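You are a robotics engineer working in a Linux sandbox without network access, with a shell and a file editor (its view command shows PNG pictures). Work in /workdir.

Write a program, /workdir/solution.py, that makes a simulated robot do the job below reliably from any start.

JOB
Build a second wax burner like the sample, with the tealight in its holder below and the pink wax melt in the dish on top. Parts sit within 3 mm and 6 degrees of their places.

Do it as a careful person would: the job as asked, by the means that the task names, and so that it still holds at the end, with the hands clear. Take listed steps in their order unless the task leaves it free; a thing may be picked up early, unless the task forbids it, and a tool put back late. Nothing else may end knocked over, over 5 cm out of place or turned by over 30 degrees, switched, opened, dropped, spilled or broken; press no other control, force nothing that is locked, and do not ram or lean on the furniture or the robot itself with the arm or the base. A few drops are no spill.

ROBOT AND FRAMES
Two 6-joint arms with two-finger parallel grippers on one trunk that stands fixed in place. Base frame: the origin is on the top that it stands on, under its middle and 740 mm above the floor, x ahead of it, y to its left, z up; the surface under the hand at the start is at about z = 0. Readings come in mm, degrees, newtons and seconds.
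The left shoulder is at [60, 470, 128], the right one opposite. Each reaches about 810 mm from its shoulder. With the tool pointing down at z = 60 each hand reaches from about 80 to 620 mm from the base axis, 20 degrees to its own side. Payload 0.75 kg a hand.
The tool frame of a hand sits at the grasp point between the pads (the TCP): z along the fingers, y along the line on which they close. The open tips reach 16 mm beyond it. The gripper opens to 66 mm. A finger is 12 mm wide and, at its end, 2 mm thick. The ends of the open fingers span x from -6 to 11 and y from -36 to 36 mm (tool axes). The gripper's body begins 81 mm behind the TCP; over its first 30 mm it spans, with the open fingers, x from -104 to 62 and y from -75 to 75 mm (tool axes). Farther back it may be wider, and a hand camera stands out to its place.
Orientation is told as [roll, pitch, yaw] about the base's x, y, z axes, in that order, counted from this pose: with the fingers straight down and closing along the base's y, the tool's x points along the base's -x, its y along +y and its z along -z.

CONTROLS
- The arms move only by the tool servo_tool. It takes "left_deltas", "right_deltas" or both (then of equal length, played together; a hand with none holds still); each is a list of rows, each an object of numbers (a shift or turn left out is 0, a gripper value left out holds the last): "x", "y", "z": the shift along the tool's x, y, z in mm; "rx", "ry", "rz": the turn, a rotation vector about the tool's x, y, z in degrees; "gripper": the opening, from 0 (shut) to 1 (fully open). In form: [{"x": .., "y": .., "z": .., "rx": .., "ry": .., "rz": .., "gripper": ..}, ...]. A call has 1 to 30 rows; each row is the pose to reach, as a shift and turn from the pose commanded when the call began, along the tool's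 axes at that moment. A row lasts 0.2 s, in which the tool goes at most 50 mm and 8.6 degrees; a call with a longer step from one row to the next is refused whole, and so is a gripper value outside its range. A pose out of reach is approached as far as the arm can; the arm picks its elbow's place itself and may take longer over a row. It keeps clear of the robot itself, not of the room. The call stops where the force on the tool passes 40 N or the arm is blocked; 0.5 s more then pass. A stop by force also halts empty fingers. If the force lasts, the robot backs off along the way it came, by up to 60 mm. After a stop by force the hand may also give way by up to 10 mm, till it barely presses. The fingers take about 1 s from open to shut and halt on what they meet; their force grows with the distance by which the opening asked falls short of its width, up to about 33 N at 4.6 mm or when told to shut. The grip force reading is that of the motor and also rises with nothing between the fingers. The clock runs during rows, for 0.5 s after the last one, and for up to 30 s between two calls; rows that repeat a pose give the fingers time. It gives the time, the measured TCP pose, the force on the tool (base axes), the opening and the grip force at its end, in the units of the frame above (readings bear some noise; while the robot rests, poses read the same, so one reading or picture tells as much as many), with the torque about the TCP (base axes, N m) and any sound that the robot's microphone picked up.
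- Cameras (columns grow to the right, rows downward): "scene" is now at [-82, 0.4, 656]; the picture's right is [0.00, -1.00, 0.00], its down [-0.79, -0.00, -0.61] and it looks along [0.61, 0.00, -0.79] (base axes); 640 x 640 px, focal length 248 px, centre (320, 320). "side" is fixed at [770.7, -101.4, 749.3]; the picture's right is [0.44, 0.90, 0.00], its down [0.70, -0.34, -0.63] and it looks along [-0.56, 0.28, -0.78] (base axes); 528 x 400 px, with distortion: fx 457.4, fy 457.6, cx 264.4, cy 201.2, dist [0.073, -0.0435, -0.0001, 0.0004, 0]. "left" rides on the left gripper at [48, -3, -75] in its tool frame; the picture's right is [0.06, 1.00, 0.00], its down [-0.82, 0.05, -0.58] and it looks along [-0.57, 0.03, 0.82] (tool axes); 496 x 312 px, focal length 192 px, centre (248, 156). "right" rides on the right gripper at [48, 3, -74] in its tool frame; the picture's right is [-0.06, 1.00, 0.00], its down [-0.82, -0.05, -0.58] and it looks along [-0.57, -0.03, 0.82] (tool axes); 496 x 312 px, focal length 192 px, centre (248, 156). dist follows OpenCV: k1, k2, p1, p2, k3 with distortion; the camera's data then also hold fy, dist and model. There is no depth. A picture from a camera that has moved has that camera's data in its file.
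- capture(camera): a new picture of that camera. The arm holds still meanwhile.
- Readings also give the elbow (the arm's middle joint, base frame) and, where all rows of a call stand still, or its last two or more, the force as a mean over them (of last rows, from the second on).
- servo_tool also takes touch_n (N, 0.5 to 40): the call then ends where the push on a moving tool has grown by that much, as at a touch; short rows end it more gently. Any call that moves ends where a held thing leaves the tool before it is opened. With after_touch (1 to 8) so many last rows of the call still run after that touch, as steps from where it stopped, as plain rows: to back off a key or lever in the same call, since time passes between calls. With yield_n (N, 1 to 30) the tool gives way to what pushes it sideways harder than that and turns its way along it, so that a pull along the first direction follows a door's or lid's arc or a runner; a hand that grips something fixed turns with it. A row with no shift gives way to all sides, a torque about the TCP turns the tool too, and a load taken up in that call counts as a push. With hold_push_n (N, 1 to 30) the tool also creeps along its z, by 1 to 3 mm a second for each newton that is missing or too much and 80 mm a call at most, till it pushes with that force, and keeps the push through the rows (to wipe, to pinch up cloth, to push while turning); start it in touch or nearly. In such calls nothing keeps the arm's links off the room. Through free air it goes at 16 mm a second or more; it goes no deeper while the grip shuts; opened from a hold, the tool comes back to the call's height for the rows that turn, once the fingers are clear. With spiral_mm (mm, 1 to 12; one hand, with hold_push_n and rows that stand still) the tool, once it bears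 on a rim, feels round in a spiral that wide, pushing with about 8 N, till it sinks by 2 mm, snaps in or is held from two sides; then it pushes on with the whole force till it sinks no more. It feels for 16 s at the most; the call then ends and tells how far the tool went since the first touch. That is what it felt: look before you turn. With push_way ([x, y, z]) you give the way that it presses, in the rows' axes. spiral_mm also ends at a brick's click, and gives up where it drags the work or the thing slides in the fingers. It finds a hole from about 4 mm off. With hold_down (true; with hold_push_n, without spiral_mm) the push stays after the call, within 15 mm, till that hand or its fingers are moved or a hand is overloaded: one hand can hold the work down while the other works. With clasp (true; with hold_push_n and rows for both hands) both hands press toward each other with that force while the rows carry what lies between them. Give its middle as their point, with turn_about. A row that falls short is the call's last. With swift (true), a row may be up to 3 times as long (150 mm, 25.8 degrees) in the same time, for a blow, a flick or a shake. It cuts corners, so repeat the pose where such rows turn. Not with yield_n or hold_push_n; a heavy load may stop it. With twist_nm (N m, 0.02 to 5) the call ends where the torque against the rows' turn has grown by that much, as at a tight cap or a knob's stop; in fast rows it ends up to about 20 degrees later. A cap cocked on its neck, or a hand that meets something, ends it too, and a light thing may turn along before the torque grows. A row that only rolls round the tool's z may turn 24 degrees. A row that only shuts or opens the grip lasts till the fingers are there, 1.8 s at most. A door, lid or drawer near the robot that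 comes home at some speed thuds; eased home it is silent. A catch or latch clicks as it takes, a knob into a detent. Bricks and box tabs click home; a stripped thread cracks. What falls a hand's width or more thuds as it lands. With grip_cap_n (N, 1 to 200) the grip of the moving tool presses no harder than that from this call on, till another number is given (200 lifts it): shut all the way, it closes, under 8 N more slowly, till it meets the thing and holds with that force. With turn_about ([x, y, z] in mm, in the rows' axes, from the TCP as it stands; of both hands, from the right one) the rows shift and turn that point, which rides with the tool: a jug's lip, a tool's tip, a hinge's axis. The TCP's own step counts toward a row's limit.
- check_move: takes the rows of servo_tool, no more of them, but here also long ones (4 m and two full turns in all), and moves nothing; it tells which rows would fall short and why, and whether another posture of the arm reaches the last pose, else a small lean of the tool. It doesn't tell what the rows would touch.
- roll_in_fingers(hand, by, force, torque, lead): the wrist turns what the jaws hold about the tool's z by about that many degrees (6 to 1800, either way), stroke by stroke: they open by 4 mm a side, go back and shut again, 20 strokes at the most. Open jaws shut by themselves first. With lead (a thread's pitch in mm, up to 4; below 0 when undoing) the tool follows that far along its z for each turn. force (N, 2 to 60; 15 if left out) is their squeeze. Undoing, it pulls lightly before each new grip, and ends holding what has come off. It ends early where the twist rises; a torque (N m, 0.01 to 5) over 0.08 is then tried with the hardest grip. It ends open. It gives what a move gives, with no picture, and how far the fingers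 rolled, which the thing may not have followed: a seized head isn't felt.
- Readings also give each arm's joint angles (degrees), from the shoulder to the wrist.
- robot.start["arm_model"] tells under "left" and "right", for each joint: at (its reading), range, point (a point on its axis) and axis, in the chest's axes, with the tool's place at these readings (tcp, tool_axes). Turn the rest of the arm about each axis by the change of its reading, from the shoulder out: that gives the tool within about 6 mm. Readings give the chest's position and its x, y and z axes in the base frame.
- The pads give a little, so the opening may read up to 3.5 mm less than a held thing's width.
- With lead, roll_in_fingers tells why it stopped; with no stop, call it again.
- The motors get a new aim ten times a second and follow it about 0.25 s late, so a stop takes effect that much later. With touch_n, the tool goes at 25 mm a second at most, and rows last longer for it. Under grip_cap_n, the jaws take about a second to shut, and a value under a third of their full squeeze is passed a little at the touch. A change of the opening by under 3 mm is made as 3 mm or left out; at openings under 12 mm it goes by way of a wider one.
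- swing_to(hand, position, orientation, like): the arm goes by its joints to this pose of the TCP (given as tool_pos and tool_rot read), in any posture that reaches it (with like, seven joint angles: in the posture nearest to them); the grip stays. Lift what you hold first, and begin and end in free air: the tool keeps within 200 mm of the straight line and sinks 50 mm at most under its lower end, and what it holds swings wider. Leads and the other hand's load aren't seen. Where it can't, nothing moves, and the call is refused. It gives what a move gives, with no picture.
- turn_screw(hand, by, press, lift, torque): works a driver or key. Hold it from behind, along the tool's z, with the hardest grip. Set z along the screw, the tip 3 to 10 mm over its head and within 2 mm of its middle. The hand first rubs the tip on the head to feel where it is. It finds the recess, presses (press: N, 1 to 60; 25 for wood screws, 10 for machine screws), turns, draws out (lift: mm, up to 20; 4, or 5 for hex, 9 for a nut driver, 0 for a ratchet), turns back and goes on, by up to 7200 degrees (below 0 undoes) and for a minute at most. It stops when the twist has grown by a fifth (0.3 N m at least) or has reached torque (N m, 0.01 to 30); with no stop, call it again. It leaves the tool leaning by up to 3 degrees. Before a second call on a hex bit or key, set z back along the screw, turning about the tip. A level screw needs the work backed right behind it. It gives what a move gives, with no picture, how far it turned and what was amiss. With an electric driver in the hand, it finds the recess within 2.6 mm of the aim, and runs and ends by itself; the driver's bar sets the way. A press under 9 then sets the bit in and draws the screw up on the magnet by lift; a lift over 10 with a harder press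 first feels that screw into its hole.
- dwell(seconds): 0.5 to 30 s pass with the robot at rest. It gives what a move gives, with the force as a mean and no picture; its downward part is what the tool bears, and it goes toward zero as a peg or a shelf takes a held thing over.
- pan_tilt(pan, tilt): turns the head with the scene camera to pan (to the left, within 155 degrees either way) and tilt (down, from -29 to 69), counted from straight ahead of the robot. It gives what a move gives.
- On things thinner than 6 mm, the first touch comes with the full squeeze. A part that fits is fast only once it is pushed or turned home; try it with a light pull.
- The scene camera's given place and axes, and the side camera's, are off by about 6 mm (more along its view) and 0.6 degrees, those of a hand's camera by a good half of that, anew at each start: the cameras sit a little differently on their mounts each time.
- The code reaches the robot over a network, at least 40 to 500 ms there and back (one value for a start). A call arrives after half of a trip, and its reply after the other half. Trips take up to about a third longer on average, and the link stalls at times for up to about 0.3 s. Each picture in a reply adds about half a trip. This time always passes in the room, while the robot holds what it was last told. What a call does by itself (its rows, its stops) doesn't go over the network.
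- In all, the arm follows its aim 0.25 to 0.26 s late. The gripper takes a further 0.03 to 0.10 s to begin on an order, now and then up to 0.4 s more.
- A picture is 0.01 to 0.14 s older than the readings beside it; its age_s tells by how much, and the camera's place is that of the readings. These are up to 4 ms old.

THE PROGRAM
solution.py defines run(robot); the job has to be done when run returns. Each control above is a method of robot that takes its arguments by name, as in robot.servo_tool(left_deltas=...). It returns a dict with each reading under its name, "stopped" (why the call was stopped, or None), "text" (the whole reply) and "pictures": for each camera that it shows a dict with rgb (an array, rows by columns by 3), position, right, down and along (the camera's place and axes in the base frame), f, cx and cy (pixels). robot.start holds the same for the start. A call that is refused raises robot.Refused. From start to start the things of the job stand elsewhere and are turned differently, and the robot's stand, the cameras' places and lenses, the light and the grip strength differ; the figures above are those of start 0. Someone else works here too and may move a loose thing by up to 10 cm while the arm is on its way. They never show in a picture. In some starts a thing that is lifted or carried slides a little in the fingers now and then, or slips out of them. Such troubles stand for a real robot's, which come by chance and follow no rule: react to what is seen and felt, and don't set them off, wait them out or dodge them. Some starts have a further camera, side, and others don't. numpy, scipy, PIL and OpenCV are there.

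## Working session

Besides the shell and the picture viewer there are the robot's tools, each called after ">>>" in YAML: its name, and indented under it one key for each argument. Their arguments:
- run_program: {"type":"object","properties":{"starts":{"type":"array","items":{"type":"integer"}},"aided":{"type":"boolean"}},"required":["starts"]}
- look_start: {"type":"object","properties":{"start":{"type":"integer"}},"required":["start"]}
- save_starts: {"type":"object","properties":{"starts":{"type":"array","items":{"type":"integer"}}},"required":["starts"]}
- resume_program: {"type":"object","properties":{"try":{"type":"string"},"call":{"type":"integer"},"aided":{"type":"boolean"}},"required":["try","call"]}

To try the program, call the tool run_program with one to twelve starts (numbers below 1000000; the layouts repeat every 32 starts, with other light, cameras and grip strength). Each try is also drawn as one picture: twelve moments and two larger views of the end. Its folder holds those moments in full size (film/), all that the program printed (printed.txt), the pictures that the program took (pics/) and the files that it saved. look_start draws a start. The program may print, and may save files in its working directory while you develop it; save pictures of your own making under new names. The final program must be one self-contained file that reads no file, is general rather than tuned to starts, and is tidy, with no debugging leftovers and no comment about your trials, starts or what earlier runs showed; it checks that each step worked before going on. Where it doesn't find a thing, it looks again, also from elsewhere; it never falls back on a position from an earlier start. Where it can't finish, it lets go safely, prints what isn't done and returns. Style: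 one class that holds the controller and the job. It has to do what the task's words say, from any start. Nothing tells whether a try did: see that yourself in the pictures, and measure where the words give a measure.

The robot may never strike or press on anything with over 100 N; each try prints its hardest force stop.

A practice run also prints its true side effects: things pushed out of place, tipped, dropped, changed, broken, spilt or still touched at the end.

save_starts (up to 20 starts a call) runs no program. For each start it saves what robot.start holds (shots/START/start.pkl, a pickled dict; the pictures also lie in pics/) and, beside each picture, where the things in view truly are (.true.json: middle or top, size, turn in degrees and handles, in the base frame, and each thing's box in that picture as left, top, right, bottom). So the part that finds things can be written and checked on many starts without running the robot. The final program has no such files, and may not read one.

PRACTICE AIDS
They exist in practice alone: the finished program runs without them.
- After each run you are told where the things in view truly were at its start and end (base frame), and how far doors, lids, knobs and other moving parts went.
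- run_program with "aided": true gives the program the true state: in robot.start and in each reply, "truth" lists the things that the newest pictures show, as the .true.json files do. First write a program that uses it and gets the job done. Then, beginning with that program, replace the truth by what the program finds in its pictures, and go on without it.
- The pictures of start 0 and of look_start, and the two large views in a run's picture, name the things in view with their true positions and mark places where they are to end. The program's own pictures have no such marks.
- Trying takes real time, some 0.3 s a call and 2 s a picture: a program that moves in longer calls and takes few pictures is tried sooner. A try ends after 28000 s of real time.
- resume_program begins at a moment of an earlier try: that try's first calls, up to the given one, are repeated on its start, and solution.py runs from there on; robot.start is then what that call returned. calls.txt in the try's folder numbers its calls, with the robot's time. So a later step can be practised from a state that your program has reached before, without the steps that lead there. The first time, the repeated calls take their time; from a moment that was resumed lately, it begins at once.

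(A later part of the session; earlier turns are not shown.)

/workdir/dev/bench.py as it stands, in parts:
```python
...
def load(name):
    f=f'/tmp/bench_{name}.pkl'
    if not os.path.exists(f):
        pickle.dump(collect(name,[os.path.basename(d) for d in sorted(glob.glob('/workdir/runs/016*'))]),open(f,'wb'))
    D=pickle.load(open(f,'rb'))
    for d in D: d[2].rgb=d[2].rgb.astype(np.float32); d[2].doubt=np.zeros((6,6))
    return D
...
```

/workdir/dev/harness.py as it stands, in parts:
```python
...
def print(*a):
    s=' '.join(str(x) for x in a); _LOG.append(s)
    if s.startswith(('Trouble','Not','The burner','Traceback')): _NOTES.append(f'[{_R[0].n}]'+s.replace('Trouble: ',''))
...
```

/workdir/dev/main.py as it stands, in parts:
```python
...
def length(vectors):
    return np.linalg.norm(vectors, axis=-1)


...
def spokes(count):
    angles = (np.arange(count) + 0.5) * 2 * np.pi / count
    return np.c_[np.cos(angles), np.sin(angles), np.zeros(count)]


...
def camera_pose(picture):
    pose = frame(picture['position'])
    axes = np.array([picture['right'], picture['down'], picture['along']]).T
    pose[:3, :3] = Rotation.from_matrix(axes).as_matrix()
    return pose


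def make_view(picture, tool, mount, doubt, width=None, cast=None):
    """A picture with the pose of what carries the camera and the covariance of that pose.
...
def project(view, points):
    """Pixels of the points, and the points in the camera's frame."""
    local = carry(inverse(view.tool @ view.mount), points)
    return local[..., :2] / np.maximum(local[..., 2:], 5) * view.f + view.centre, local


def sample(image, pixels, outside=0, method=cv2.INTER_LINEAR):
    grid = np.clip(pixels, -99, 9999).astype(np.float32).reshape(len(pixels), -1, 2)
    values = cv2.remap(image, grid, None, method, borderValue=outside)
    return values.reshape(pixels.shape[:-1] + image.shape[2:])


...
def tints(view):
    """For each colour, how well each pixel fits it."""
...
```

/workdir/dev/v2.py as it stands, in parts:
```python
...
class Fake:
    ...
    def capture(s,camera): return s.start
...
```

>>> run_program:
  starts: [124,125,126,127,128,129,130,131,135,145,147,155]
  aided: false

```text
start 124: the program ran to its end; ended at 405 s after 238 calls; force stops 0; side effects: none; picture: runs/026_start124/film.png
truly, at the start (base frame, mm): burner base middle [365.0, 244.0, 18.0], turned 89.0 degrees; brass leg middle [440.0, 355.0, 65.0], turned 89.0 degrees; brass leg middle [390.0, 356.0, 65.0], turned 89.0 degrees; brass leg middle [340.0, 357.0, 65.0], turned 89.0 degrees; tealight holder middle [520.0, 24.0, 14.0], turned 152.0 degrees; white tealight middle [247.0, -59.0, 12.0], turned 23.0 degrees; burner ring middle [367.0, 102.0, 23.0], turned 89.0 degrees; melt dish middle [353.0, -50.0, 22.0], turned -167.0 degrees; pink wax melt middle [430.0, -9.0, 18.0], turned 89.0 degrees; sample burner middle [366.0, 472.0, 70.0], turned 89.0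 degrees; teal kit board middle [403.0, 244.0, 15.0], turned 89.0 degrees
truly, at the end (base frame, mm): burner base middle [366.0, 244.0, 18.0], turned 89.0 degrees; brass leg middle [388.0, 281.0, 67.0], turned 103.0 degrees; brass leg middle [387.0, 208.0, 67.0], turned 74.0 degrees; brass leg middle [324.0, 245.0, 67.0], turned 74.0 degrees; tealight holder middle [366.0, 245.0, 31.0], turned -150.0 degrees; white tealight middle [366.0, 245.0, 38.0], turned 70.0 degrees; burner ring middle [366.0, 244.0, 112.0], turned 89.0 degrees; melt dish middle [366.0, 244.0, 118.0], turned -137.0 degrees; pink wax melt middle [366.0, 244.0, 118.0], turned 149.0 degrees; sample burner middle [366.0, 472.0, 70.0], turned 89.0 degrees; purple t-shirt middle [334.0, -502.0, 33.0], its own corners (two of the hem, then the upper outer ends) [[361.0, -458.0, 35.0], [370.0, -481.0, 1.0], [328.0, -542.0, 1.0], [310.0, -385.0, 11.0]], the middle of its top edge [272.0, -495.0, 2.0], 18% lying open; teal kit board middle [404.0, 244.0, 15.0], turned 89.0 degrees; red tape gun middle [196.0, 729.0, 29.0], turned 100.0 degrees
The burner is built.

start 125: the program ran to its end; ended at 569 s after 306 calls; force stops 0; side effects: none; picture: runs/026_start125/film.png
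truly, at the start (base frame, mm): burner base middle [347.0, 170.0, 18.0], turned 90.0 degrees; brass leg middle [420.0, 282.0, 65.0], turned 90.0 degrees; brass leg middle [370.0, 282.0, 65.0], turned 90.0 degrees; brass leg middle [320.0, 282.0, 65.0], turned 90.0 degrees; tealight holder middle [521.0, -1.0, 9.0], turned -88.0 degrees; white tealight middle [508.0, -92.0, 16.0], turned -104.0 degrees; burner ring middle [350.0, 28.0, 23.0], turned 90.0 degrees; melt dish middle [284.0, -84.0, 22.0], turned 160.0 degrees; pink wax melt middle [375.0, -141.0, 14.0], turned -133.0 degrees; teal kit board middle [385.0, 170.0, 15.0], turned 90.0 degrees; sample burner middle [345.0, 398.0, 70.0], turned 90.0 degrees
truly, at the end (base frame, mm): burner base middle [347.0, 171.0, 18.0], turned 90.0 degrees; brass leg middle [369.0, 207.0, 67.0], turned 59.0 degrees; brass leg middle [368.0, 135.0, 67.0], turned 75.0 degrees; brass leg middle [306.0, 171.0, 67.0], turned 75.0 degrees; tealight holder middle [347.0, 171.0, 31.0], turned -91.0 degrees; white tealight middle [348.0, 171.0, 38.0], turned -65.0 degrees; burner ring middle [348.0, 171.0, 112.0], turned 89.0 degrees; melt dish middle [349.0, 171.0, 118.0], turned 175.0 degrees; pink wax melt middle [348.0, 172.0, 118.0], turned 60.0 degrees; sample burner middle [345.0, 398.0, 70.0], turned 90.0 degrees; purple t-shirt middle [334.0, -502.0, 33.0], its own corners (two of the hem, then the upper outer ends) [[361.0, -458.0, 35.0], [370.0, -481.0, 1.0], [328.0, -542.0, 1.0], [310.0, -385.0, 11.0]], the middle of its top edge [272.0, -495.0, 2.0], 18% lying open; teal kit board middle [385.0, 170.0, 15.0], turned 90.0 degrees; red tape gun middle [196.0, 729.0, 29.0], turned 100.0 degrees
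The burner is built.

start 126: the program ran to its end; ended at 490 s after 239 calls; force stops 0; side effects: none; picture: runs/026_start126/film.png
truly, at the start (base frame, mm): burner base middle [203.0, 30.0, 18.0], turned -90.0 degrees; brass leg middle [130.0, -82.0, 65.0], turned -90.0 degrees; brass leg middle [180.0, -82.0, 65.0], turned -90.0 degrees; brass leg middle [230.0, -82.0, 65.0], turned -90.0 degrees; tealight holder middle [103.0, 88.0, 18.0], turned -90.0 degrees; white tealight middle [29.0, 247.0, 12.0], turned -29.0 degrees; burner ring middle [200.0, 172.0, 23.0], turned -90.0 degrees; melt dish middle [303.0, 289.0, 13.0], turned 12.0 degrees; pink wax melt middle [107.0, 223.0, 18.0], turned -113.0 degrees; red tape gun middle [354.0, -529.0, 29.0], turned -80.0 degrees; brown shipping carton left top flap middle [220.0, -660.0, 9.0], turned to 0.0 degrees (shut 90.0, open 0.0); brown shipping carton front top flap middle [224.0, -695.0, 2.0], turned to 0.0 degrees (shut 90.0, open 0.0); sample burner middle [205.0, -198.0, 70.0], turned -90.0 degrees; carton leaflet middle [619.0, -780.0, 133.0], turned -90.0 degrees; tealight box middle [350.0, -870.0, 18.0], turned -87.0 degrees
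truly, at the end (base frame, mm): burner base middle [204.0, 30.0, 18.0], turned -90.0 degrees; brass leg middle [183.0, -7.0, 67.0], turned -105.0 degrees; brass leg middle [183.0, 67.0, 67.0], turned -104.0 degrees; brass leg middle [246.0, 30.0, 67.0], turned 44.0 degrees; tealight holder middle [204.0, 29.0, 31.0], turned -60.0 degrees; white tealight middle [203.0, 29.0, 38.0], turned 61.0 degrees; burner ring middle [203.0, 30.0, 112.0], turned -90.0 degrees; melt dish middle [203.0, 30.0, 118.0], turned 57.0 degrees; pink wax melt middle [203.0, 31.0, 118.0], turned -120.0 degrees; red tape gun middle [354.0, -529.0, 29.0], turned -80.0 degrees; brown shipping carton left top flap middle [220.0, -660.0, 9.0], turned to 0.0 degrees (shut 90.0, open 0.0); purple t-shirt middle [215.0, 702.0, 33.0], its own corners (two of the hem, then the upper outer ends) [[189.0, 658.0, 35.0], [180.0, 681.0, 1.0], [222.0, 742.0, 1.0], [240.0, 585.0, 11.0]], the middle of its top edge [278.0, 695.0, 2.0], 18% lying open; sample burner middle [205.0, -198.0, 70.0], turned -90.0 degrees; brown shipping carton front top flap middle [224.0, -695.0, 2.0], turned to 0.0 degrees (shut 90.0, open 0.0)
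truly, parts that move: brown shipping carton left top flap turns from 90 (shut) to 0 (open) degrees: 0 at the start, 0 to 0 on the way, 0 at the end; brown shipping carton front top flap turns from 90 (shut) to 0 (open) degrees: 0 at the start, 0 to 0 on the way, 0 at the end; brown shipping carton left wall turns from 90 (shut) to 0 (open) degrees: 2 at the start, 2 to 2 on the way, 2 at the end
The burner is built.

start 127: the program ran to its end; ended at 499 s after 296 calls; force stops 0; side effects: none; picture: runs/026_start127/film.png
truly, at the start (base frame, mm): burner base middle [384.0, 206.0, 18.0], turned 87.0 degrees; brass leg middle [463.0, 313.0, 65.0], turned 87.0 degrees; brass leg middle [413.0, 316.0, 65.0], turned 87.0 degrees; brass leg middle [364.0, 319.0, 65.0], turned 87.0 degrees; tealight holder middle [518.0, -91.0, 16.0], turned -142.0 degrees; white tealight middle [265.0, 19.0, 12.0], turned -2.0 degrees; burner ring middle [378.0, 64.0, 23.0], turned 87.0 degrees; melt dish middle [407.0, -101.0, 21.0], turned -172.0 degrees; pink wax melt middle [492.0, -1.0, 18.0], turned 95.0 degrees; teal kit board middle [422.0, 203.0, 15.0], turned 87.0 degrees; sample burner middle [395.0, 433.0, 70.0], turned 87.0 degrees
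truly, at the end (base frame, mm): burner base middle [384.0, 205.0, 18.0], turned 87.0 degrees; brass leg middle [408.0, 240.0, 67.0], turned 101.0 degrees; brass leg middle [403.0, 168.0, 67.0], turned 72.0 degrees; brass leg middle [342.0, 208.0, 67.0], turned 72.0 degrees; tealight holder middle [385.0, 205.0, 31.0], turned -70.0 degrees; white tealight middle [384.0, 206.0, 38.0], turned 21.0 degrees; burner ring middle [384.0, 205.0, 112.0], turned 86.0 degrees; melt dish middle [385.0, 205.0, 118.0], turned -80.0 degrees; pink wax melt middle [384.0, 205.0, 118.0], turned 176.0 degrees; sample burner middle [395.0, 433.0, 70.0], turned 87.0 degrees; purple t-shirt middle [334.0, -502.0, 33.0], its own corners (two of the hem, then the upper outer ends) [[361.0, -458.0, 35.0], [370.0, -481.0, 1.0], [328.0, -542.0, 1.0], [310.0, -385.0, 11.0]], the middle of its top edge [272.0, -495.0, 2.0], 18% lying open; teal kit board middle [422.0, 203.0, 15.0], turned 87.0 degrees; red tape gun middle [196.0, 729.0, 29.0], turned 100.0 degrees
Trouble: the tealight lies otherwise than was thought
The burner is built.

start 128: the program ran to its end; ended at 415 s after 233 calls; force stops 0; side effects: none; picture: runs/026_start128/film.png
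truly, at the start (base frame, mm): burner base middle [368.0, 184.0, 18.0], turned 86.0 degrees; brass leg middle [448.0, 291.0, 65.0], turned 86.0 degrees; brass leg middle [398.0, 294.0, 65.0], turned 86.0 degrees; brass leg middle [348.0, 297.0, 65.0], turned 86.0 degrees; tealight holder middle [465.0, 120.0, 18.0], turned 86.0 degrees; white tealight middle [377.0, -91.0, 21.0], turned 53.0 degrees; burner ring middle [363.0, 42.0, 23.0], turned 86.0 degrees; melt dish middle [251.0, -108.0, 13.0], turned -75.0 degrees; pink wax melt middle [452.0, -67.0, 18.0], turned -41.0 degrees; sample burner middle [380.0, 412.0, 70.0], turned 86.0 degrees; teal kit board middle [406.0, 182.0, 15.0], turned 86.0 degrees
truly, at the end (base frame, mm): burner base middle [369.0, 184.0, 18.0], turned 86.0 degrees; brass leg middle [392.0, 219.0, 67.0], turned 41.0 degrees; brass leg middle [388.0, 146.0, 67.0], turned 71.0 degrees; brass leg middle [327.0, 187.0, 67.0], turned 72.0 degrees; tealight holder middle [369.0, 184.0, 31.0], turned 86.0 degrees; white tealight middle [369.0, 184.0, 38.0], turned 69.0 degrees; burner ring middle [369.0, 184.0, 112.0], turned 87.0 degrees; melt dish middle [369.0, 183.0, 118.0], turned -45.0 degrees; pink wax melt middle [369.0, 184.0, 118.0], turned 57.0 degrees; sample burner middle [380.0, 412.0, 70.0], turned 86.0 degrees; purple t-shirt middle [334.0, -502.0, 33.0], its own corners (two of the hem, then the upper outer ends) [[361.0, -458.0, 35.0], [370.0, -481.0, 1.0], [328.0, -542.0, 1.0], [310.0, -385.0, 11.0]], the middle of its top edge [272.0, -495.0, 2.0], 18% lying open; teal kit board middle [406.0, 182.0, 15.0], turned 86.0 degrees; red tape gun middle [196.0, 729.0, 29.0], turned 100.0 degrees
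The burner is built.

start 129: the program ran to its end; ended at 475 s after 259 calls; force stops 0; side effects: none; picture: runs/026_start129/film.png
truly, at the start (base frame, mm): burner base middle [365.0, 172.0, 18.0], turned 81.0 degrees; brass leg middle [455.0, 270.0, 65.0], turned 81.0 degrees; brass leg middle [406.0, 278.0, 65.0], turned 81.0 degrees; brass leg middle [356.0, 287.0, 65.0], turned 81.0 degrees; tealight holder middle [454.0, 98.0, 18.0], turned 81.0 degrees; white tealight middle [451.0, -109.0, 21.0], turned -117.0 degrees; burner ring middle [345.0, 31.0, 23.0], turned 81.0 degrees; melt dish middle [270.0, -105.0, 22.0], turned -86.0 degrees; pink wax melt middle [388.0, -103.0, 18.0], turned -123.0 degrees; sample burner middle [399.0, 397.0, 70.0], turned 81.0 degrees; teal kit board middle [402.0, 166.0, 15.0], turned 81.0 degrees
truly, at the end (base frame, mm): burner base middle [365.0, 171.0, 18.0], turned 81.0 degrees; brass leg middle [392.0, 204.0, 67.0], turned 95.0 degrees; brass leg middle [380.0, 132.0, 67.0], turned 66.0 degrees; brass leg middle [324.0, 178.0, 67.0], turned 65.0 degrees; tealight holder middle [366.0, 171.0, 31.0], turned 81.0 degrees; white tealight middle [366.0, 171.0, 38.0], turned -28.0 degrees; burner ring middle [366.0, 172.0, 112.0], turned 81.0 degrees; melt dish middle [366.0, 172.0, 118.0], turned -26.0 degrees; pink wax melt middle [367.0, 172.0, 118.0], turned -69.0 degrees; purple t-shirt middle [334.0, -502.0, 33.0], its own corners (two of the hem, then the upper outer ends) [[361.0, -458.0, 35.0], [370.0, -481.0, 1.0], [328.0, -542.0, 1.0], [310.0, -385.0, 11.0]], the middle of its top edge [272.0, -495.0, 2.0], 18% lying open; sample burner middle [400.0, 397.0, 70.0],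 turned 81.0 degrees; red tape gun middle [196.0, 729.0, 29.0], turned 100.0 degrees; teal kit board middle [402.0, 165.0, 15.0], turned 81.0 degrees
The burner is built.

start 130: the program ran to its end; ended at 476 s after 275 calls; force stops 0; side effects: none; picture: runs/026_start130/film.png
truly, at the start (base frame, mm): burner base middle [347.0, 170.0, 18.0], turned 90.0 degrees; brass leg middle [420.0, 282.0, 65.0], turned 90.0 degrees; brass leg middle [370.0, 282.0, 65.0], turned 90.0 degrees; brass leg middle [320.0, 282.0, 65.0], turned 90.0 degrees; tealight holder middle [447.0, 112.0, 18.0], turned 90.0 degrees; white tealight middle [509.0, -67.0, 16.0], turned 90.0 degrees; burner ring middle [350.0, 28.0, 23.0], turned 90.0 degrees; melt dish middle [312.0, -139.0, 20.0], turned -135.0 degrees; pink wax melt middle [427.0, -139.0, 15.0], turned -87.0 degrees; sample burner middle [345.0, 398.0, 70.0], turned 90.0 degrees; teal kit board middle [385.0, 170.0, 15.0], turned 90.0 degrees
truly, at the end (base frame, mm): burner base middle [347.0, 170.0, 18.0], turned 90.0 degrees; brass leg middle [368.0, 206.0, 67.0], turned 59.0 degrees; brass leg middle [368.0, 134.0, 67.0], turned 75.0 degrees; brass leg middle [305.0, 170.0, 67.0], turned 76.0 degrees; tealight holder middle [347.0, 171.0, 31.0], turned 90.0 degrees; white tealight middle [347.0, 171.0, 38.0], turned 150.0 degrees; burner ring middle [347.0, 170.0, 112.0], turned 90.0 degrees; melt dish middle [347.0, 170.0, 118.0], turned -70.0 degrees; pink wax melt middle [347.0, 170.0, 118.0], turned -60.0 degrees; sample burner middle [345.0, 398.0, 70.0], turned 90.0 degrees; purple t-shirt middle [334.0, -502.0, 33.0], its own corners (two of the hem, then the upper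 outer ends) [[361.0, -458.0, 35.0], [370.0, -481.0, 1.0], [328.0, -542.0, 1.0], [310.0, -385.0, 11.0]], the middle of its top edge [272.0, -495.0, 2.0], 18% lying open; red tape gun middle [196.0, 729.0, 29.0], turned 100.0 degrees; teal kit board middle [385.0, 170.0, 15.0], turned 90.0 degrees
The burner is built.

start 131: the program ran to its end; ended at 366 s after 218 calls; force stops 0; side effects: none; picture: runs/026_start131/film.png
truly, at the start (base frame, mm): burner base middle [348.0, 211.0, 18.0], turned 85.0 degrees; brass leg middle [431.0, 316.0, 65.0], turned 85.0 degrees; brass leg middle [382.0, 321.0, 65.0], turned 85.0 degrees; brass leg middle [332.0, 325.0, 65.0], turned 85.0 degrees; tealight holder middle [443.0, 144.0, 18.0], turned 85.0 degrees; white tealight middle [449.0, -94.0, 21.0], turned 57.0 degrees; burner ring middle [338.0, 70.0, 23.0], turned 85.0 degrees; melt dish middle [286.0, -65.0, 22.0], turned 119.0 degrees; pink wax melt middle [481.0, 34.0, 16.0], turned -135.0 degrees; sample burner middle [368.0, 439.0, 70.0], turned 85.0 degrees; teal kit board middle [386.0, 208.0, 15.0], turned 85.0 degrees
truly, at the end (base frame, mm): burner base middle [349.0, 211.0, 18.0], turned 85.0 degrees; brass leg middle [373.0, 246.0, 67.0], turned 99.0 degrees; brass leg middle [366.0, 173.0, 67.0], turned 70.0 degrees; brass leg middle [307.0, 215.0, 67.0], turned 55.0 degrees; tealight holder middle [349.0, 212.0, 31.0], turned 85.0 degrees; white tealight middle [349.0, 212.0, 38.0], turned 85.0 degrees; burner ring middle [349.0, 212.0, 112.0], turned 85.0 degrees; melt dish middle [349.0, 211.0, 118.0], turned 149.0 degrees; pink wax melt middle [347.0, 209.0, 118.0], turned -66.0 degrees; sample burner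 middle [368.0, 439.0, 70.0], turned 85.0 degrees; purple t-shirt middle [335.0, -502.0, 33.0], its own corners (two of the hem, then the upper outer ends) [[361.0, -458.0, 35.0], [370.0, -481.0, 1.0], [328.0, -542.0, 1.0], [310.0, -385.0, 11.0]], the middle of its top edge [272.0, -495.0, 2.0], 18% lying open; teal kit board middle [386.0, 208.0, 15.0], turned 85.0 degrees; red tape gun middle [196.0, 729.0, 29.0], turned 100.0 degrees
The burner is built.

start 135: the program ran to its end; ended at 468 s after 258 calls; force stops 0; side effects: none; picture: runs/026_start135/film.png
truly, at the start (base frame, mm): burner base middle [206.0, 50.0, 18.0], turned -90.0 degrees; brass leg middle [133.0, -62.0, 65.0], turned -90.0 degrees; brass leg middle [183.0, -62.0, 65.0], turned -90.0 degrees; brass leg middle [233.0, -62.0, 65.0], turned -90.0 degrees; tealight holder middle [106.0, 108.0, 18.0], turned -90.0 degrees; white tealight middle [102.0, 190.0, 21.0], turned -90.0 degrees; burner ring middle [203.0, 192.0, 23.0], turned -90.0 degrees; melt dish middle [256.0, 347.0, 22.0], turned -16.0 degrees; pink wax melt middle [35.0, 204.0, 9.0], turned 159.0 degrees; red tape gun middle [354.0, -529.0, 29.0], turned -80.0 degrees; brown shipping carton left top flap middle [220.0, -660.0, 9.0], turned to 0.0 degrees (shut 90.0, open 0.0); brown shipping carton front top flap middle [224.0, -695.0, 2.0], turned to 0.0 degrees (shut 90.0, open 0.0); sample burner middle [208.0, -178.0, 70.0], turned -90.0 degrees; brown shipping carton left wall middle [130.0, -660.0, 9.0], turned to 2.0 degrees (shut 90.0, open 0.0); carton leaflet middle [619.0, -780.0, 133.0], turned -90.0 degrees; tealight box middle [350.0, -870.0, 18.0], turned -87.0 degrees
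truly, at the end (base frame, mm): burner base middle [206.0, 50.0, 18.0], turned -90.0 degrees; brass leg middle [186.0, 14.0, 67.0], turned -105.0 degrees; brass leg middle [186.0, 86.0, 67.0], turned -89.0 degrees; brass leg middle [249.0, 50.0, 67.0], turned 74.0 degrees; tealight holder middle [207.0, 50.0, 31.0], turned -61.0 degrees; white tealight middle [207.0, 50.0, 38.0], turned -134.0 degrees; burner ring middle [207.0, 50.0, 112.0], turned -91.0 degrees; melt dish middle [206.0, 50.0, 118.0], turned -61.0 degrees; pink wax melt middle [205.0, 50.0, 118.0], turned -91.0 degrees; red tape gun middle [354.0, -529.0, 29.0], turned -80.0 degrees; brown shipping carton left top flap middle [220.0, -660.0, 9.0], turned to 0.0 degrees (shut 90.0, open 0.0); purple t-shirt middle [215.0, 702.0, 33.0], its own corners (two of the hem, then the upper outer ends) [[189.0, 658.0, 35.0], [180.0, 681.0, 1.0], [222.0, 742.0, 1.0], [240.0, 585.0, 11.0]], the middle of its top edge [278.0, 695.0, 2.0], 18% lying open; brown shipping carton front top flap middle [224.0, -695.0, 2.0], turned to 0.0 degrees (shut 90.0, open 0.0); brown shipping carton left wall middle [130.0, -660.0, 9.0], turned to 2.0 degrees (shut 90.0, open 0.0); sample burner middle [208.0, -178.0, 70.0], turned -90.0 degrees; brown shipping carton left bottom flap middle [40.0, -660.0, 9.0], turned to 0.0 degrees (shut 90.0, open 0.0)
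truly, parts that move: brown shipping carton left top flap turns from 90 (shut) to 0 (open) degrees: 0 at the start, 0 to 0 on the way, 0 at the end; brown shipping carton front top flap turns from 90 (shut) to 0 (open) degrees: 0 at the start, 0 to 0 on the way, 0 at the end; brown shipping carton left wall turns from 90 (shut) to 0 (open) degrees: 2 at the start, 2 to 2 on the way, 2 at the end; brown shipping carton left bottom flap turns from 90 (shut) to 0 (open) degrees: 0 at the start, 0 to 0 on the way, 0 at the end
Trouble: the holder lies otherwise than was thought
Trouble: the leg 2 slipped out of the fingers
The burner is built.

start 145: the program ran to its end; ended at 459 s after 285 calls; force stops 0; side effects: none; picture: runs/026_start145/film.png
truly, at the start (base frame, mm): burner base middle [375.0, 152.0, 18.0], turned 86.0 degrees; brass leg middle [455.0, 259.0, 65.0], turned 86.0 degrees; brass leg middle [405.0, 262.0, 65.0], turned 86.0 degrees; brass leg middle [355.0, 265.0, 65.0], turned 86.0 degrees; tealight holder middle [471.0, 87.0, 18.0], turned 86.0 degrees; white tealight middle [470.0, 5.0, 21.0], turned 86.0 degrees; burner ring middle [369.0, 10.0, 23.0], turned 86.0 degrees; melt dish middle [348.0, -152.0, 21.0], turned 53.0 degrees; pink wax melt middle [492.0, -70.0, 18.0], turned 150.0 degrees; sample burner middle [387.0, 379.0, 70.0], turned 86.0 degrees; teal kit board middle [413.0, 149.0, 15.0], turned 86.0 degrees
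truly, at the end (base frame, mm): burner base middle [375.0, 151.0, 18.0], turned 86.0 degrees; brass leg middle [398.0, 186.0, 67.0], turned 56.0 degrees; brass leg middle [393.0, 114.0, 67.0], turned 71.0 degrees; brass leg middle [333.0, 154.0, 67.0], turned 74.0 degrees; tealight holder middle [375.0, 151.0, 31.0], turned 86.0 degrees; white tealight middle [375.0, 151.0, 38.0], turned 74.0 degrees; burner ring middle [375.0, 151.0, 112.0], turned 86.0 degrees; melt dish middle [375.0, 152.0, 118.0], turned 129.0 degrees; pink wax melt middle [374.0, 151.0, 118.0], turned -124.0 degrees; purple t-shirt middle [334.0, -502.0, 33.0], its own corners (two of the hem, then the upper outer ends) [[361.0, -458.0, 35.0], [370.0, -481.0, 1.0], [328.0, -542.0, 1.0], [310.0, -385.0, 11.0]], the middle of its top edge [272.0, -495.0, 2.0], 18% lying open; sample burner middle [387.0, 379.0, 70.0], turned 86.0 degrees; red tape gun middle [196.0, 729.0, 29.0], turned 100.0 degrees; teal kit board middle [413.0, 149.0, 15.0], turned 86.0 degrees
The burner is built.

start 147: the program ran to its end; ended at 371 s after 224 calls; force stops 0; side effects: none; picture: runs/026_start147/film.png
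truly, at the start (base frame, mm): burner base middle [214.0, 110.0, 18.0], turned -91.0 degrees; brass leg middle [140.0, -2.0, 65.0], turned -91.0 degrees; brass leg middle [190.0, -2.0, 65.0], turned -91.0 degrees; brass leg middle [240.0, -3.0, 65.0], turned -91.0 degrees; tealight holder middle [36.0, -95.0, 9.0], turned -112.0 degrees; white tealight middle [79.0, 284.0, 21.0], turned -119.0 degrees; burner ring middle [212.0, 252.0, 23.0], turned -91.0 degrees; melt dish middle [259.0, 378.0, 22.0], turned -109.0 degrees; pink wax melt middle [184.0, 379.0, 18.0], turned 56.0 degrees; red tape gun middle [354.0, -479.0, 29.0], turned -80.0 degrees; carton leaflet middle [619.0, -730.0, 133.0], turned -90.0 degrees; sample burner middle [214.0, -118.0, 70.0], turned -91.0 degrees
truly, at the end (base frame, mm): burner base middle [214.0, 110.0, 18.0], turned -91.0 degrees; brass leg middle [193.0, 74.0, 67.0], turned -76.0 degrees; brass leg middle [194.0, 146.0, 67.0], turned -106.0 degrees; brass leg middle [256.0, 109.0, 67.0], turned -180.0 degrees; tealight holder middle [214.0, 110.0, 31.0], turned 123.0 degrees; white tealight middle [214.0, 110.0, 38.0], turned -106.0 degrees; burner ring middle [214.0, 110.0, 112.0], turned -91.0 degrees; melt dish middle [214.0, 110.0, 118.0], turned -138.0 degrees; pink wax melt middle [213.0, 111.0, 118.0], turned 29.0 degrees; red tape gun middle [354.0, -479.0, 29.0], turned -80.0 degrees; brown shipping carton left top flap middle [220.0, -610.0, 9.0], turned to 0.0 degrees (shut 90.0, open 0.0); brown shipping carton front top flap middle [224.0, -645.0, 2.0], turned to 0.0 degrees (shut 90.0, open 0.0); purple t-shirt middle [215.0, 752.0, 33.0], its own corners (two of the hem, then the upper outer ends) [[189.0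, 708.0, 35.0], [180.0, 731.0, 1.0], [222.0, 792.0, 1.0], [240.0, 635.0, 11.0]], the middle of its top edge [278.0, 745.0, 2.0], 18% lying open; sample burner middle [214.0, -118.0, 70.0], turned -91.0 degrees; carton leaflet middle [619.0, -730.0, 133.0], turned -90.0 degrees; tealight box middle [350.0, -820.0, 18.0], turned -87.0 degrees
truly, parts that move: brown shipping carton left top flap turns from 90 (shut) to 0 (open) degrees: 0 at the start, 0 to 0 on the way, 0 at the end; brown shipping carton front top flap turns from 90 (shut) to 0 (open) degrees: 0 at the start, 0 to 0 on the way, 0 at the end; brown shipping carton left wall turns from 90 (shut) to 0 (open) degrees: 2 at the start, 2 to 2 on the way, 2 at the end
Trouble: the melt lies otherwise than was thought
The burner is built.

start 155: the program ran to its end; ended at 368 s after 213 calls; force stops 0; side effects: none; picture: runs/026_start155/film.png
truly, at the start (base frame, mm): burner base middle [210.0, 9.0, 18.0], turned -92.0 degrees; brass leg middle [134.0, -101.0, 65.0], turned -92.0 degrees; brass leg middle [184.0, -103.0, 65.0], turned -92.0 degrees; brass leg middle [234.0, -104.0, 65.0], turned -92.0 degrees; tealight holder middle [112.0, 70.0, 18.0], turned -92.0 degrees; white tealight middle [92.0, -116.0, 21.0], turned 79.0 degrees; burner ring middle [211.0, 151.0, 23.0], turned -92.0 degrees; melt dish middle [227.0, 287.0, 22.0], turned 81.0 degrees; pink wax melt middle [91.0, 166.0, 18.0], turned 110.0 degrees; teal kit board middle [172.0, 10.0, 15.0], turned -92.0 degrees; sample burner middle [206.0, -219.0, 70.0], turned -92.0 degrees; purple t-shirt middle [215.0, 702.0, 33.0], its own corners (two of the hem, then the upper outer ends) [[189.0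, 658.0, 35.0], [180.0, 681.0, 1.0], [222.0, 742.0, 1.0], [239.0, 585.0, 11.0]], the middle of its top edge [278.0, 696.0, 2.0], 18% lying open
truly, at the end (base frame, mm): burner base middle [210.0, 9.0, 18.0], turned -92.0 degrees; brass leg middle [189.0, -27.0, 67.0], turned -107.0 degrees; brass leg middle [190.0, 46.0, 67.0], turned -107.0 degrees; brass leg middle [252.0, 7.0, 67.0], turned -78.0 degrees; tealight holder middle [211.0, 8.0, 31.0], turned -107.0 degrees; white tealight middle [211.0, 9.0, 38.0], turned 108.0 degrees; burner ring middle [210.0, 9.0, 112.0], turned -91.0 degrees; melt dish middle [210.0, 9.0, 118.0], turned 74.0 degrees; pink wax melt middle [209.0, 10.0, 118.0], turned 125.0 degrees; red tape gun middle [354.0, -529.0, 29.0], turned -80.0 degrees; brown shipping carton left top flap middle [220.0, -660.0, 9.0], turned to 0.0 degrees (shut 90.0, open 0.0); sample burner middle [206.0, -219.0, 70.0], turned -92.0 degrees; purple t-shirt middle [215.0, 702.0, 33.0], its own corners (two of the hem, then the upper outer ends) [[189.0, 658.0, 35.0], [180.0, 681.0, 1.0], [222.0, 742.0, 1.0], [239.0, 585.0, 11.0]], the middle of its top edge [278.0, 696.0, 2.0], 18% lying open; brown shipping carton front top flap middle [224.0, -695.0, 2.0], turned to 0.0 degrees (shut 90.0, open 0.0); brown shipping carton left wall middle [130.0, -660.0, 9.0], turned to 2.0 degrees (shut 90.0, open 0.0); brown shipping carton left bottom flap middle [40.0, -660.0, 9.0], turned to 0.0 degrees (shut 90.0, open 0.0)
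truly, parts that move: brown shipping carton left top flap turns from 90 (shut) to 0 (open) degrees: 0 at the start, 0 to 0 on the way, 0 at the end; brown shipping carton front top flap turns from 90 (shut) to 0 (open) degrees: 0 at the start, 0 to 0 on the way, 0 at the end; brown shipping carton left wall turns from 90 (shut) to 0 (open) degrees: 2 at the start, 2 to 2 on the way, 2 at the end; brown shipping carton left bottom flap turns from 90 (shut) to 0 (open) degrees: 0 at the start, 0 to 0 on the way, 0 at the end
Not done: melt
```

```bash
cd /workdir && python3 - <<'E'
import glob,cv2,numpy as np,os
rows=[]
for s in (131,155):
    f=[q for q in sorted(glob.glob(f'runs/026_start{s}/pics/*.png')) if 'left' in q or 'right' in q][-6:]
    t=[]
    for q in f:
        im=cv2.imread(q)[40:220,158:338]; im=cv2.resize(im,(210,210),interpolation=cv2.INTER_CUBIC); cv2.putText(im,f'{s} '+os.path.basename(q)[:-4],(4,14),0,.5,(0,255,255),1); t.append(im)
    rows.append(np.hstack(t))
cv2.imwrite('pics/z.png',np.vstack(rows))
E
tail -22 runs/026_start131/calls.txt | awk '{printf "%s:%s ",$1,substr($4,1,3)}'; echo; tail -22 runs/026_start155/calls.txt | awk '{printf "%s:%s ",$1,substr($4,1,3)}'
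```

```text
197:cap 198:ser 199:cap 200:ser 201:cap 202:ser 203:cap 204:ser 205:ser 206:cap 207:ser 208:cap 209:ser 210:cap 211:ser 212:cap 213:ser 214:ser 215:ser 216:ser 217:cap 218:ser 
192:ser 193:cap 194:ser 195:cap 196:ser 197:cap 198:ser 199:ser 200:cap 201:ser 202:cap 203:ser 204:ser 205:cap 206:ser 207:cap 208:ser 209:ser 210:ser 211:ser 212:cap 213:ser 
```

View /workdir/pics/z.png

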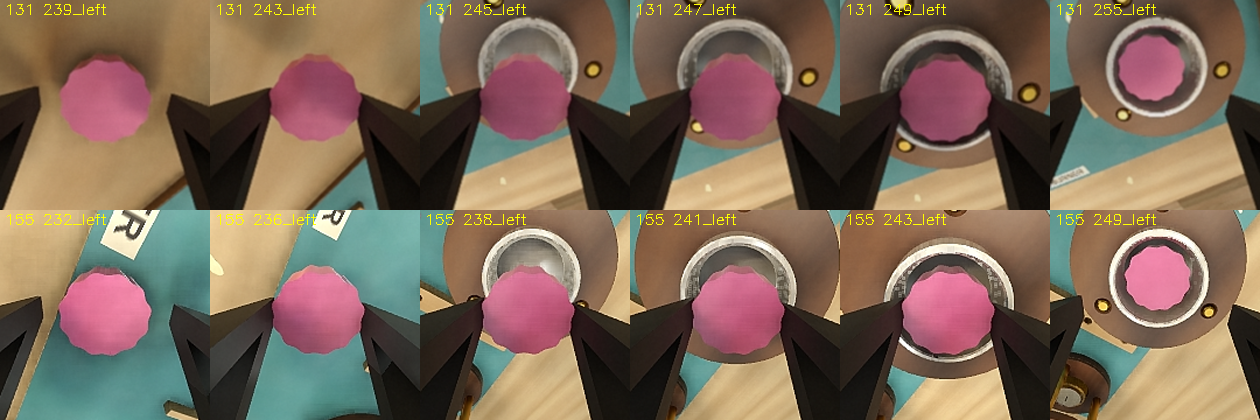

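```bash
cd /workdir/dev && cat > lobe.py <<'E'
from main import *
import glob,json,os,sys
def phase(f):
    j=json.load(open(f[:-4]+'.json')); j['rgb']=cv2.imread(f)[...,::-1]
    v=make_view(j,camera_pose(j),np.eye(4),None); p=(tints(v)['pink']>.5).astype(np.uint8)
    n,l,st,c=cv2.connectedComponentsWithStats(p)
    if n<2: return
    k=1+st[1:,4].argmax()
    if st[k,4]<500: return
    cam=camera_pose(j); ray=cam[:3,:3]@np.r_[(c[k]-v.centre)/v.f,1]; d=v.f*19.2/np.sqrt(st[k,4]/np.pi)
    mid=cam[:3,3]+ray*d; rad=np.arange(13,27,.1); A=spokes(144)
    for it in range(3):
        pts=mid+A[:,None]*rad[:,None]; col=sample(v.rgb,project(v,pts)[0],method=cv2.INTER_CUBIC)
        g=length(col[:,8:]-col[:,:-8]); pk=sample(tints(v)['pink'],project(v,pts)[0])
        g*=(np.roll(pk,10,1)[:,4:-4]>.4); r=rad[4:-4][g.argmax(1)]; mid=mid+2*(A*r[:,None]).mean(0)
    th=np.arctan2(A[:,1],A[:,0]); lo=np.c_[np.ones(144),*[fn(m*th) for m in(1,2,3,4) for fn in(np.cos,np.sin)]]
    e=np.clip(r-lo@np.linalg.lstsq(lo,r,rcond=None)[0],-.8,.8); h=(e*np.exp(12j*th)).mean()*2
    yaw=np.degrees(np.arctan2(cam[1,0],cam[0,0])); ph=np.degrees(np.angle(h))/12
    return f'{os.path.basename(f)[:3]}: room {ph%30:.1f} hand {(ph-yaw)%30:.1f} amp {abs(h):.2f}'
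for r in sys.argv[1:]:
    F=[q for q in sorted(glob.glob(f'/workdir/runs/{r}/pics/*.png')) if 'left' in q or 'right' in q][-9:]
    print(r[-3:],*[p for p in map(phase,F) if p],sep=' | ')
E
python3 lobe.py 026_start155 023_start123 021_start91 026_start131 026_start147
```

```text
155 | 226: room 3.3 hand 3.7 amp 0.52 | 228: room 3.3 hand 11.0 amp 0.55 | 230: room 3.5 hand 11.4 amp 0.55 | 232: room 4.0 hand 12.0 amp 0.52 | 236: room 3.5 hand 11.6 amp 0.60 | 238: room 11.0 hand 13.0 amp 0.28 | 241: room 10.3 hand 11.4 amp 0.47 | 243: room 10.7 hand 11.9 amp 0.51 | 249: room 16.3 hand 17.7 amp 0.49
123 | 258: room 3.6 hand 11.1 amp 0.54 | 260: room 4.1 hand 12.0 amp 0.54 | 263: room 3.9 hand 11.5 amp 0.56 | 266: room 3.8 hand 11.6 amp 0.52 | 269: room 11.1 hand 12.6 amp 0.46 | 273: room 11.2 hand 11.9 amp 0.48 | 275: room 11.0 hand 11.9 amp 0.51 | 277: room 10.8 hand 11.8 amp 0.52 | 282: room 9.6 hand 10.9 amp 0.39
t91 | 233: room 27.6 hand 28.5 amp 0.45 | 236: room 27.9 hand 11.7 amp 0.56 | 240: room 28.0 hand 11.5 amp 0.60 | 242: room 28.0 hand 11.9 amp 0.61 | 245: room 28.5 hand 12.5 amp 0.52 | 248: room 9.8 hand 12.7 amp 0.43 | 252: room 10.8 hand 12.3 amp 0.42 | 254: room 10.9 hand 12.3 amp 0.57 | 259: room 10.2 hand 12.0 amp 0.53
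131 | 233: room 15.3 hand 14.2 amp 0.14 | 235: room 10.7 hand 12.3 amp 0.49 | 237: room 11.4 hand 12.4 amp 0.49 | 239: room 11.3 hand 12.0 amp 0.53 | 243: room 10.8 hand 11.9 amp 0.57 | 245: room 10.4 hand 12.1 amp 0.30 | 247: room 10.8 hand 11.9 amp 0.36 | 249: room 10.7 hand 11.6 amp 0.53 | 255: room 9.5 hand 10.7 amp 0.52
147 | 232: room 9.3 hand 7.8 amp 0.53 | 236: room 9.1 hand 10.6 amp 0.53 | 240: room 9.4 hand 11.5 amp 0.53 | 243: room 9.8 hand 11.7 amp 0.54 | 246: room 9.5 hand 11.7 amp 0.39 | 249: room 14.4 hand 11.2 amp 0.42 | 251: room 14.8 hand 11.3 amp 0.50 | 253: room 14.7 hand 11.5 amp 0.61 | 258: room 14.6 hand 11.7 amp 0.54
```

```bash
cd /workdir && cp solution.py dev/final_v5.py && cat > dev/rel.py <<'E'
import numpy as np
MODE='A'
def show(robot,tag):
    o=robot.capture(camera='left'); T={t['name']:t for t in o.get('truth',[])}
    m,d=T.get('pink wax melt'),T.get('melt dish')
    print(tag,'melt',m and (m['centre'],m.get('yaw'),m.get('tilt')),'dish',d and (d['centre'],d.get('yaw'),d.get('tilt')))
def run(robot):
    show(robot,'before'); w=robot.start.get('left_width',37.8); print(w,robot.start.get('left_tool_pos'),robot.start.get('left_ft_force'))
    if MODE=='A': o=robot.servo_tool(left_deltas=[{'gripper':(w+5)/66}]*2,grip_cap_n=200)
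    print(o['left_width'],o['left_tool_pos']); show(robot,'open')
    o=robot.servo_tool(left_deltas=[{'z':-z} for z in (5,10,12,12)]); print(o['left_tool_pos']); show(robot,'up')
E
cp dev/rel.py solution.py
```

```text
(no output)
```

>>> resume_program:
  try: "026_start155"
  call: 207
  aided: true

```text
start 155: the program ran to its end; ended at 356 s after 5 calls; force stops 0; side effects: none; picture: runs/027_start155/film.png
truly, at the start (base frame, mm): burner base middle [210.0, 9.0, 18.0], turned -92.0 degrees; brass leg middle [134.0, -101.0, 65.0], turned -92.0 degrees; brass leg middle [184.0, -103.0, 65.0], turned -92.0 degrees; brass leg middle [234.0, -104.0, 65.0], turned -92.0 degrees; tealight holder middle [112.0, 70.0, 18.0], turned -92.0 degrees; white tealight middle [92.0, -116.0, 21.0], turned 79.0 degrees; burner ring middle [211.0, 151.0, 23.0], turned -92.0 degrees; melt dish middle [227.0, 287.0, 22.0], turned 81.0 degrees; pink wax melt middle [91.0, 166.0, 18.0], turned 110.0 degrees; teal kit board middle [172.0, 10.0, 15.0], turned -92.0 degrees; sample burner middle [206.0, -219.0, 70.0], turned -92.0 degrees; purple t-shirt middle [215.0, 702.0, 33.0], its own corners (two of the hem, then the upper outer ends) [[189.0, 658.0, 35.0], [180.0, 681.0, 1.0], [222.0, 742.0, 1.0], [239.0, 585.0, 11.0]], the middle of its top edge [278.0, 696.0, 2.0], 18% lying open
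truly, at the end (base frame, mm): burner base middle [210.0, 9.0, 18.0], turned -92.0 degrees; brass leg middle [189.0, -27.0, 67.0], turned -107.0 degrees; brass leg middle [190.0, 46.0, 67.0], turned -107.0 degrees; brass leg middle [252.0, 7.0, 67.0], turned -78.0 degrees; tealight holder middle [211.0, 8.0, 31.0], turned -107.0 degrees; white tealight middle [211.0, 9.0, 38.0], turned 108.0 degrees; burner ring middle [210.0, 9.0, 112.0], turned -91.0 degrees; melt dish middle [210.0, 9.0, 118.0], turned 73.0 degrees; pink wax melt middle [209.0, 10.0, 118.0], turned 125.0 degrees; teal kit board middle [172.0, 10.0, 15.0], turned -92.0 degrees; sample burner middle [206.0, -219.0, 70.0], turned -92.0 degrees; red tape gun middle [354.0, -529.0, 29.0], turned -80.0 degrees; brown shipping carton left top flap middle [220.0, -660.0, 9.0], turned to 0.0 degrees (shut 90.0, open 0.0); brown shipping carton front top flap middle [224.0, -695.0, 2.0], turned to 0.0 degrees (shut 90.0, open 0.0); brown shipping carton left wall middle [130.0, -660.0, 9.0], turned to 2.0 degrees (shut 90.0, open 0.0); brown shipping carton left bottom flap middle [40.0, -660.0, 9.0], turned to 0.0 degrees (shut 90.0, open 0.0)
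truly, parts that move: brown shipping carton left top flap turns from 90 (shut) to 0 (open) degrees: 0 at the start, 0 to 0 on the way, 0 at the end; brown shipping carton front top flap turns from 90 (shut) to 0 (open) degrees: 0 at the start, 0 to 0 on the way, 0 at the end; brown shipping carton left wall turns from 90 (shut) to 0 (open) degrees: 2 at the start, 2 to 2 on the way, 2 at the end; brown shipping carton left bottom flap turns from 90 (shut) to 0 (open) degrees: 0 at the start, 0 to 0 on the way, 0 at the end
before melt ([210.0, 9.0, 129.0], 118.0, 0) dish ([211.0, 8.0, 118.0], 66.0, 0)
38.1 [213.2, 10.3, 150.1] [0.4, 0.2, 0.7]
42.9 [212.2, 10.9, 149.5]
open melt ([209.0, 10.0, 118.0], 125.0, 0) dish ([210.0, 9.0, 118.0], 73.0, 0)
[211.6, 12.8, 155.0]
up melt ([209.0, 10.0, 118.0], 125.0, 0) dish ([210.0, 9.0, 118.0], 73.0, 0)
```

>>> resume_program:
  try: "026_start131"
  call: 212
  aided: true

```text
start 131: the program ran to its end; ended at 358 s after 5 calls; force stops 0; side effects: none; picture: runs/028_start131/film.png
truly, at the start (base frame, mm): burner base middle [348.0, 211.0, 18.0], turned 85.0 degrees; brass leg middle [431.0, 316.0, 65.0], turned 85.0 degrees; brass leg middle [382.0, 321.0, 65.0], turned 85.0 degrees; brass leg middle [332.0, 325.0, 65.0], turned 85.0 degrees; tealight holder middle [443.0, 144.0, 18.0], turned 85.0 degrees; white tealight middle [449.0, -94.0, 21.0], turned 57.0 degrees; burner ring middle [338.0, 70.0, 23.0], turned 85.0 degrees; melt dish middle [286.0, -65.0, 22.0], turned 119.0 degrees; pink wax melt middle [481.0, 34.0, 16.0], turned -135.0 degrees; sample burner middle [368.0, 439.0, 70.0], turned 85.0 degrees; teal kit board middle [386.0, 208.0, 15.0], turned 85.0 degrees
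truly, at the end (base frame, mm): burner base middle [349.0, 211.0, 18.0], turned 85.0 degrees; brass leg middle [373.0, 246.0, 67.0], turned 99.0 degrees; brass leg middle [366.0, 173.0, 67.0], turned 70.0 degrees; brass leg middle [307.0, 215.0, 67.0], turned 55.0 degrees; tealight holder middle [349.0, 212.0, 31.0], turned 85.0 degrees; white tealight middle [349.0, 212.0, 38.0], turned 85.0 degrees; burner ring middle [349.0, 212.0, 112.0], turned 85.0 degrees; melt dish middle [349.0, 211.0, 118.0], turned 149.0 degrees; pink wax melt middle [347.0, 209.0, 118.0], turned -66.0 degrees; teal kit board middle [386.0, 208.0, 15.0], turned 85.0 degrees; purple t-shirt middle [335.0, -502.0, 33.0], its own corners (two of the hem, then the upper outer ends) [[361.0, -458.0, 35.0], [370.0, -481.0, 1.0], [328.0, -542.0, 1.0], [310.0, -385.0, 11.0]], the middle of its top edge [272.0, -495.0, 2.0], 18% lying open; sample burner middle [368.0, 439.0, 70.0], turned 85.0 degrees
before melt ([348.0, 211.0, 126.0], -66.0, 2) dish ([349.0, 211.0, 118.0], 149.0, 0)
37.8 [350.6, 213.5, 146.1] [0.1, -0.3, 0.6]
42.8 [350.8, 213.5, 145.6]
open melt ([347.0, 209.0, 118.0], -66.0, 0) dish ([349.0, 211.0, 118.0], 149.0, 0)
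[348.7, 215.2, 151.5]
up melt ([347.0, 209.0, 118.0], -66.0, 0) dish ([349.0, 211.0, 118.0], 149.0, 0)
```

```bash
cd /workdir && sed -i "s/^MODE='A'/MODE='B'/; s/^    print(o\['left_width'\],o\['left_tool_pos'\]); show/    if MODE=='B': o=robot.servo_tool(left_deltas=[{'gripper':(w+2)\/66}]*2,grip_cap_n=200)\n&/" dev/rel.py && cp dev/rel.py solution.py && grep -n MODE solution.py
```

```text
2:MODE='B'
9:    if MODE=='A': o=robot.servo_tool(left_deltas=[{'gripper':(w+5)/66}]*2,grip_cap_n=200)
10:    if MODE=='B': o=robot.servo_tool(left_deltas=[{'gripper':(w+2)/66}]*2,grip_cap_n=200)
```

>>> resume_program:
  try: "026_start155"
  call: 207
  aided: true

```text
start 155: the program ran to its end; ended at 356 s after 5 calls; force stops 0; side effects: none; picture: runs/029_start155/film.png
truly, at the start (base frame, mm): burner base middle [210.0, 9.0, 18.0], turned -92.0 degrees; brass leg middle [134.0, -101.0, 65.0], turned -92.0 degrees; brass leg middle [184.0, -103.0, 65.0], turned -92.0 degrees; brass leg middle [234.0, -104.0, 65.0], turned -92.0 degrees; tealight holder middle [112.0, 70.0, 18.0], turned -92.0 degrees; white tealight middle [92.0, -116.0, 21.0], turned 79.0 degrees; burner ring middle [211.0, 151.0, 23.0], turned -92.0 degrees; melt dish middle [227.0, 287.0, 22.0], turned 81.0 degrees; pink wax melt middle [91.0, 166.0, 18.0], turned 110.0 degrees; teal kit board middle [172.0, 10.0, 15.0], turned -92.0 degrees; sample burner middle [206.0, -219.0, 70.0], turned -92.0 degrees; purple t-shirt middle [215.0, 702.0, 33.0], its own corners (two of the hem, then the upper outer ends) [[189.0, 658.0, 35.0], [180.0, 681.0, 1.0], [222.0, 742.0, 1.0], [239.0, 585.0, 11.0]], the middle of its top edge [278.0, 696.0, 2.0], 18% lying open
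truly, at the end (base frame, mm): burner base middle [210.0, 9.0, 18.0], turned -92.0 degrees; brass leg middle [189.0, -27.0, 67.0], turned -107.0 degrees; brass leg middle [190.0, 46.0, 67.0], turned -107.0 degrees; brass leg middle [252.0, 7.0, 67.0], turned -78.0 degrees; tealight holder middle [211.0, 8.0, 31.0], turned -107.0 degrees; white tealight middle [211.0, 9.0, 38.0], turned 108.0 degrees; burner ring middle [210.0, 9.0, 112.0], turned -91.0 degrees; melt dish middle [210.0, 9.0, 118.0], turned 73.0 degrees; pink wax melt middle [209.0, 10.0, 118.0], turned 125.0 degrees; teal kit board middle [172.0, 10.0, 15.0], turned -92.0 degrees; sample burner middle [206.0, -219.0, 70.0], turned -92.0 degrees; red tape gun middle [354.0, -529.0, 29.0], turned -80.0 degrees; brown shipping carton left top flap middle [220.0, -660.0, 9.0], turned to 0.0 degrees (shut 90.0, open 0.0); brown shipping carton front top flap middle [224.0, -695.0, 2.0], turned to 0.0 degrees (shut 90.0, open 0.0); brown shipping carton left wall middle [130.0, -660.0, 9.0], turned to 2.0 degrees (shut 90.0, open 0.0); brown shipping carton left bottom flap middle [40.0, -660.0, 9.0], turned to 0.0 degrees (shut 90.0, open 0.0)
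truly, parts that move: brown shipping carton left top flap turns from 90 (shut) to 0 (open) degrees: 0 at the start, 0 to 0 on the way, 0 at the end; brown shipping carton front top flap turns from 90 (shut) to 0 (open) degrees: 0 at the start, 0 to 0 on the way, 0 at the end; brown shipping carton left wall turns from 90 (shut) to 0 (open) degrees: 2 at the start, 2 to 2 on the way, 2 at the end; brown shipping carton left bottom flap turns from 90 (shut) to 0 (open) degrees: 0 at the start, 0 to 0 on the way, 0 at the end
before melt ([210.0, 9.0, 129.0], 118.0, 0) dish ([211.0, 8.0, 118.0], 66.0, 0)
38.1 [212.8, 10.3, 150.1] [1.6, -0.2, 1.2]
40.0 [211.7, 10.3, 147.9]
open melt ([209.0, 10.0, 118.0], 125.0, 0) dish ([210.0, 9.0, 118.0], 73.0, 0)
[211.4, 12.0, 156.5]
up melt ([209.0, 10.0, 118.0], 125.0, 0) dish ([210.0, 9.0, 118.0], 73.0, 0)
```

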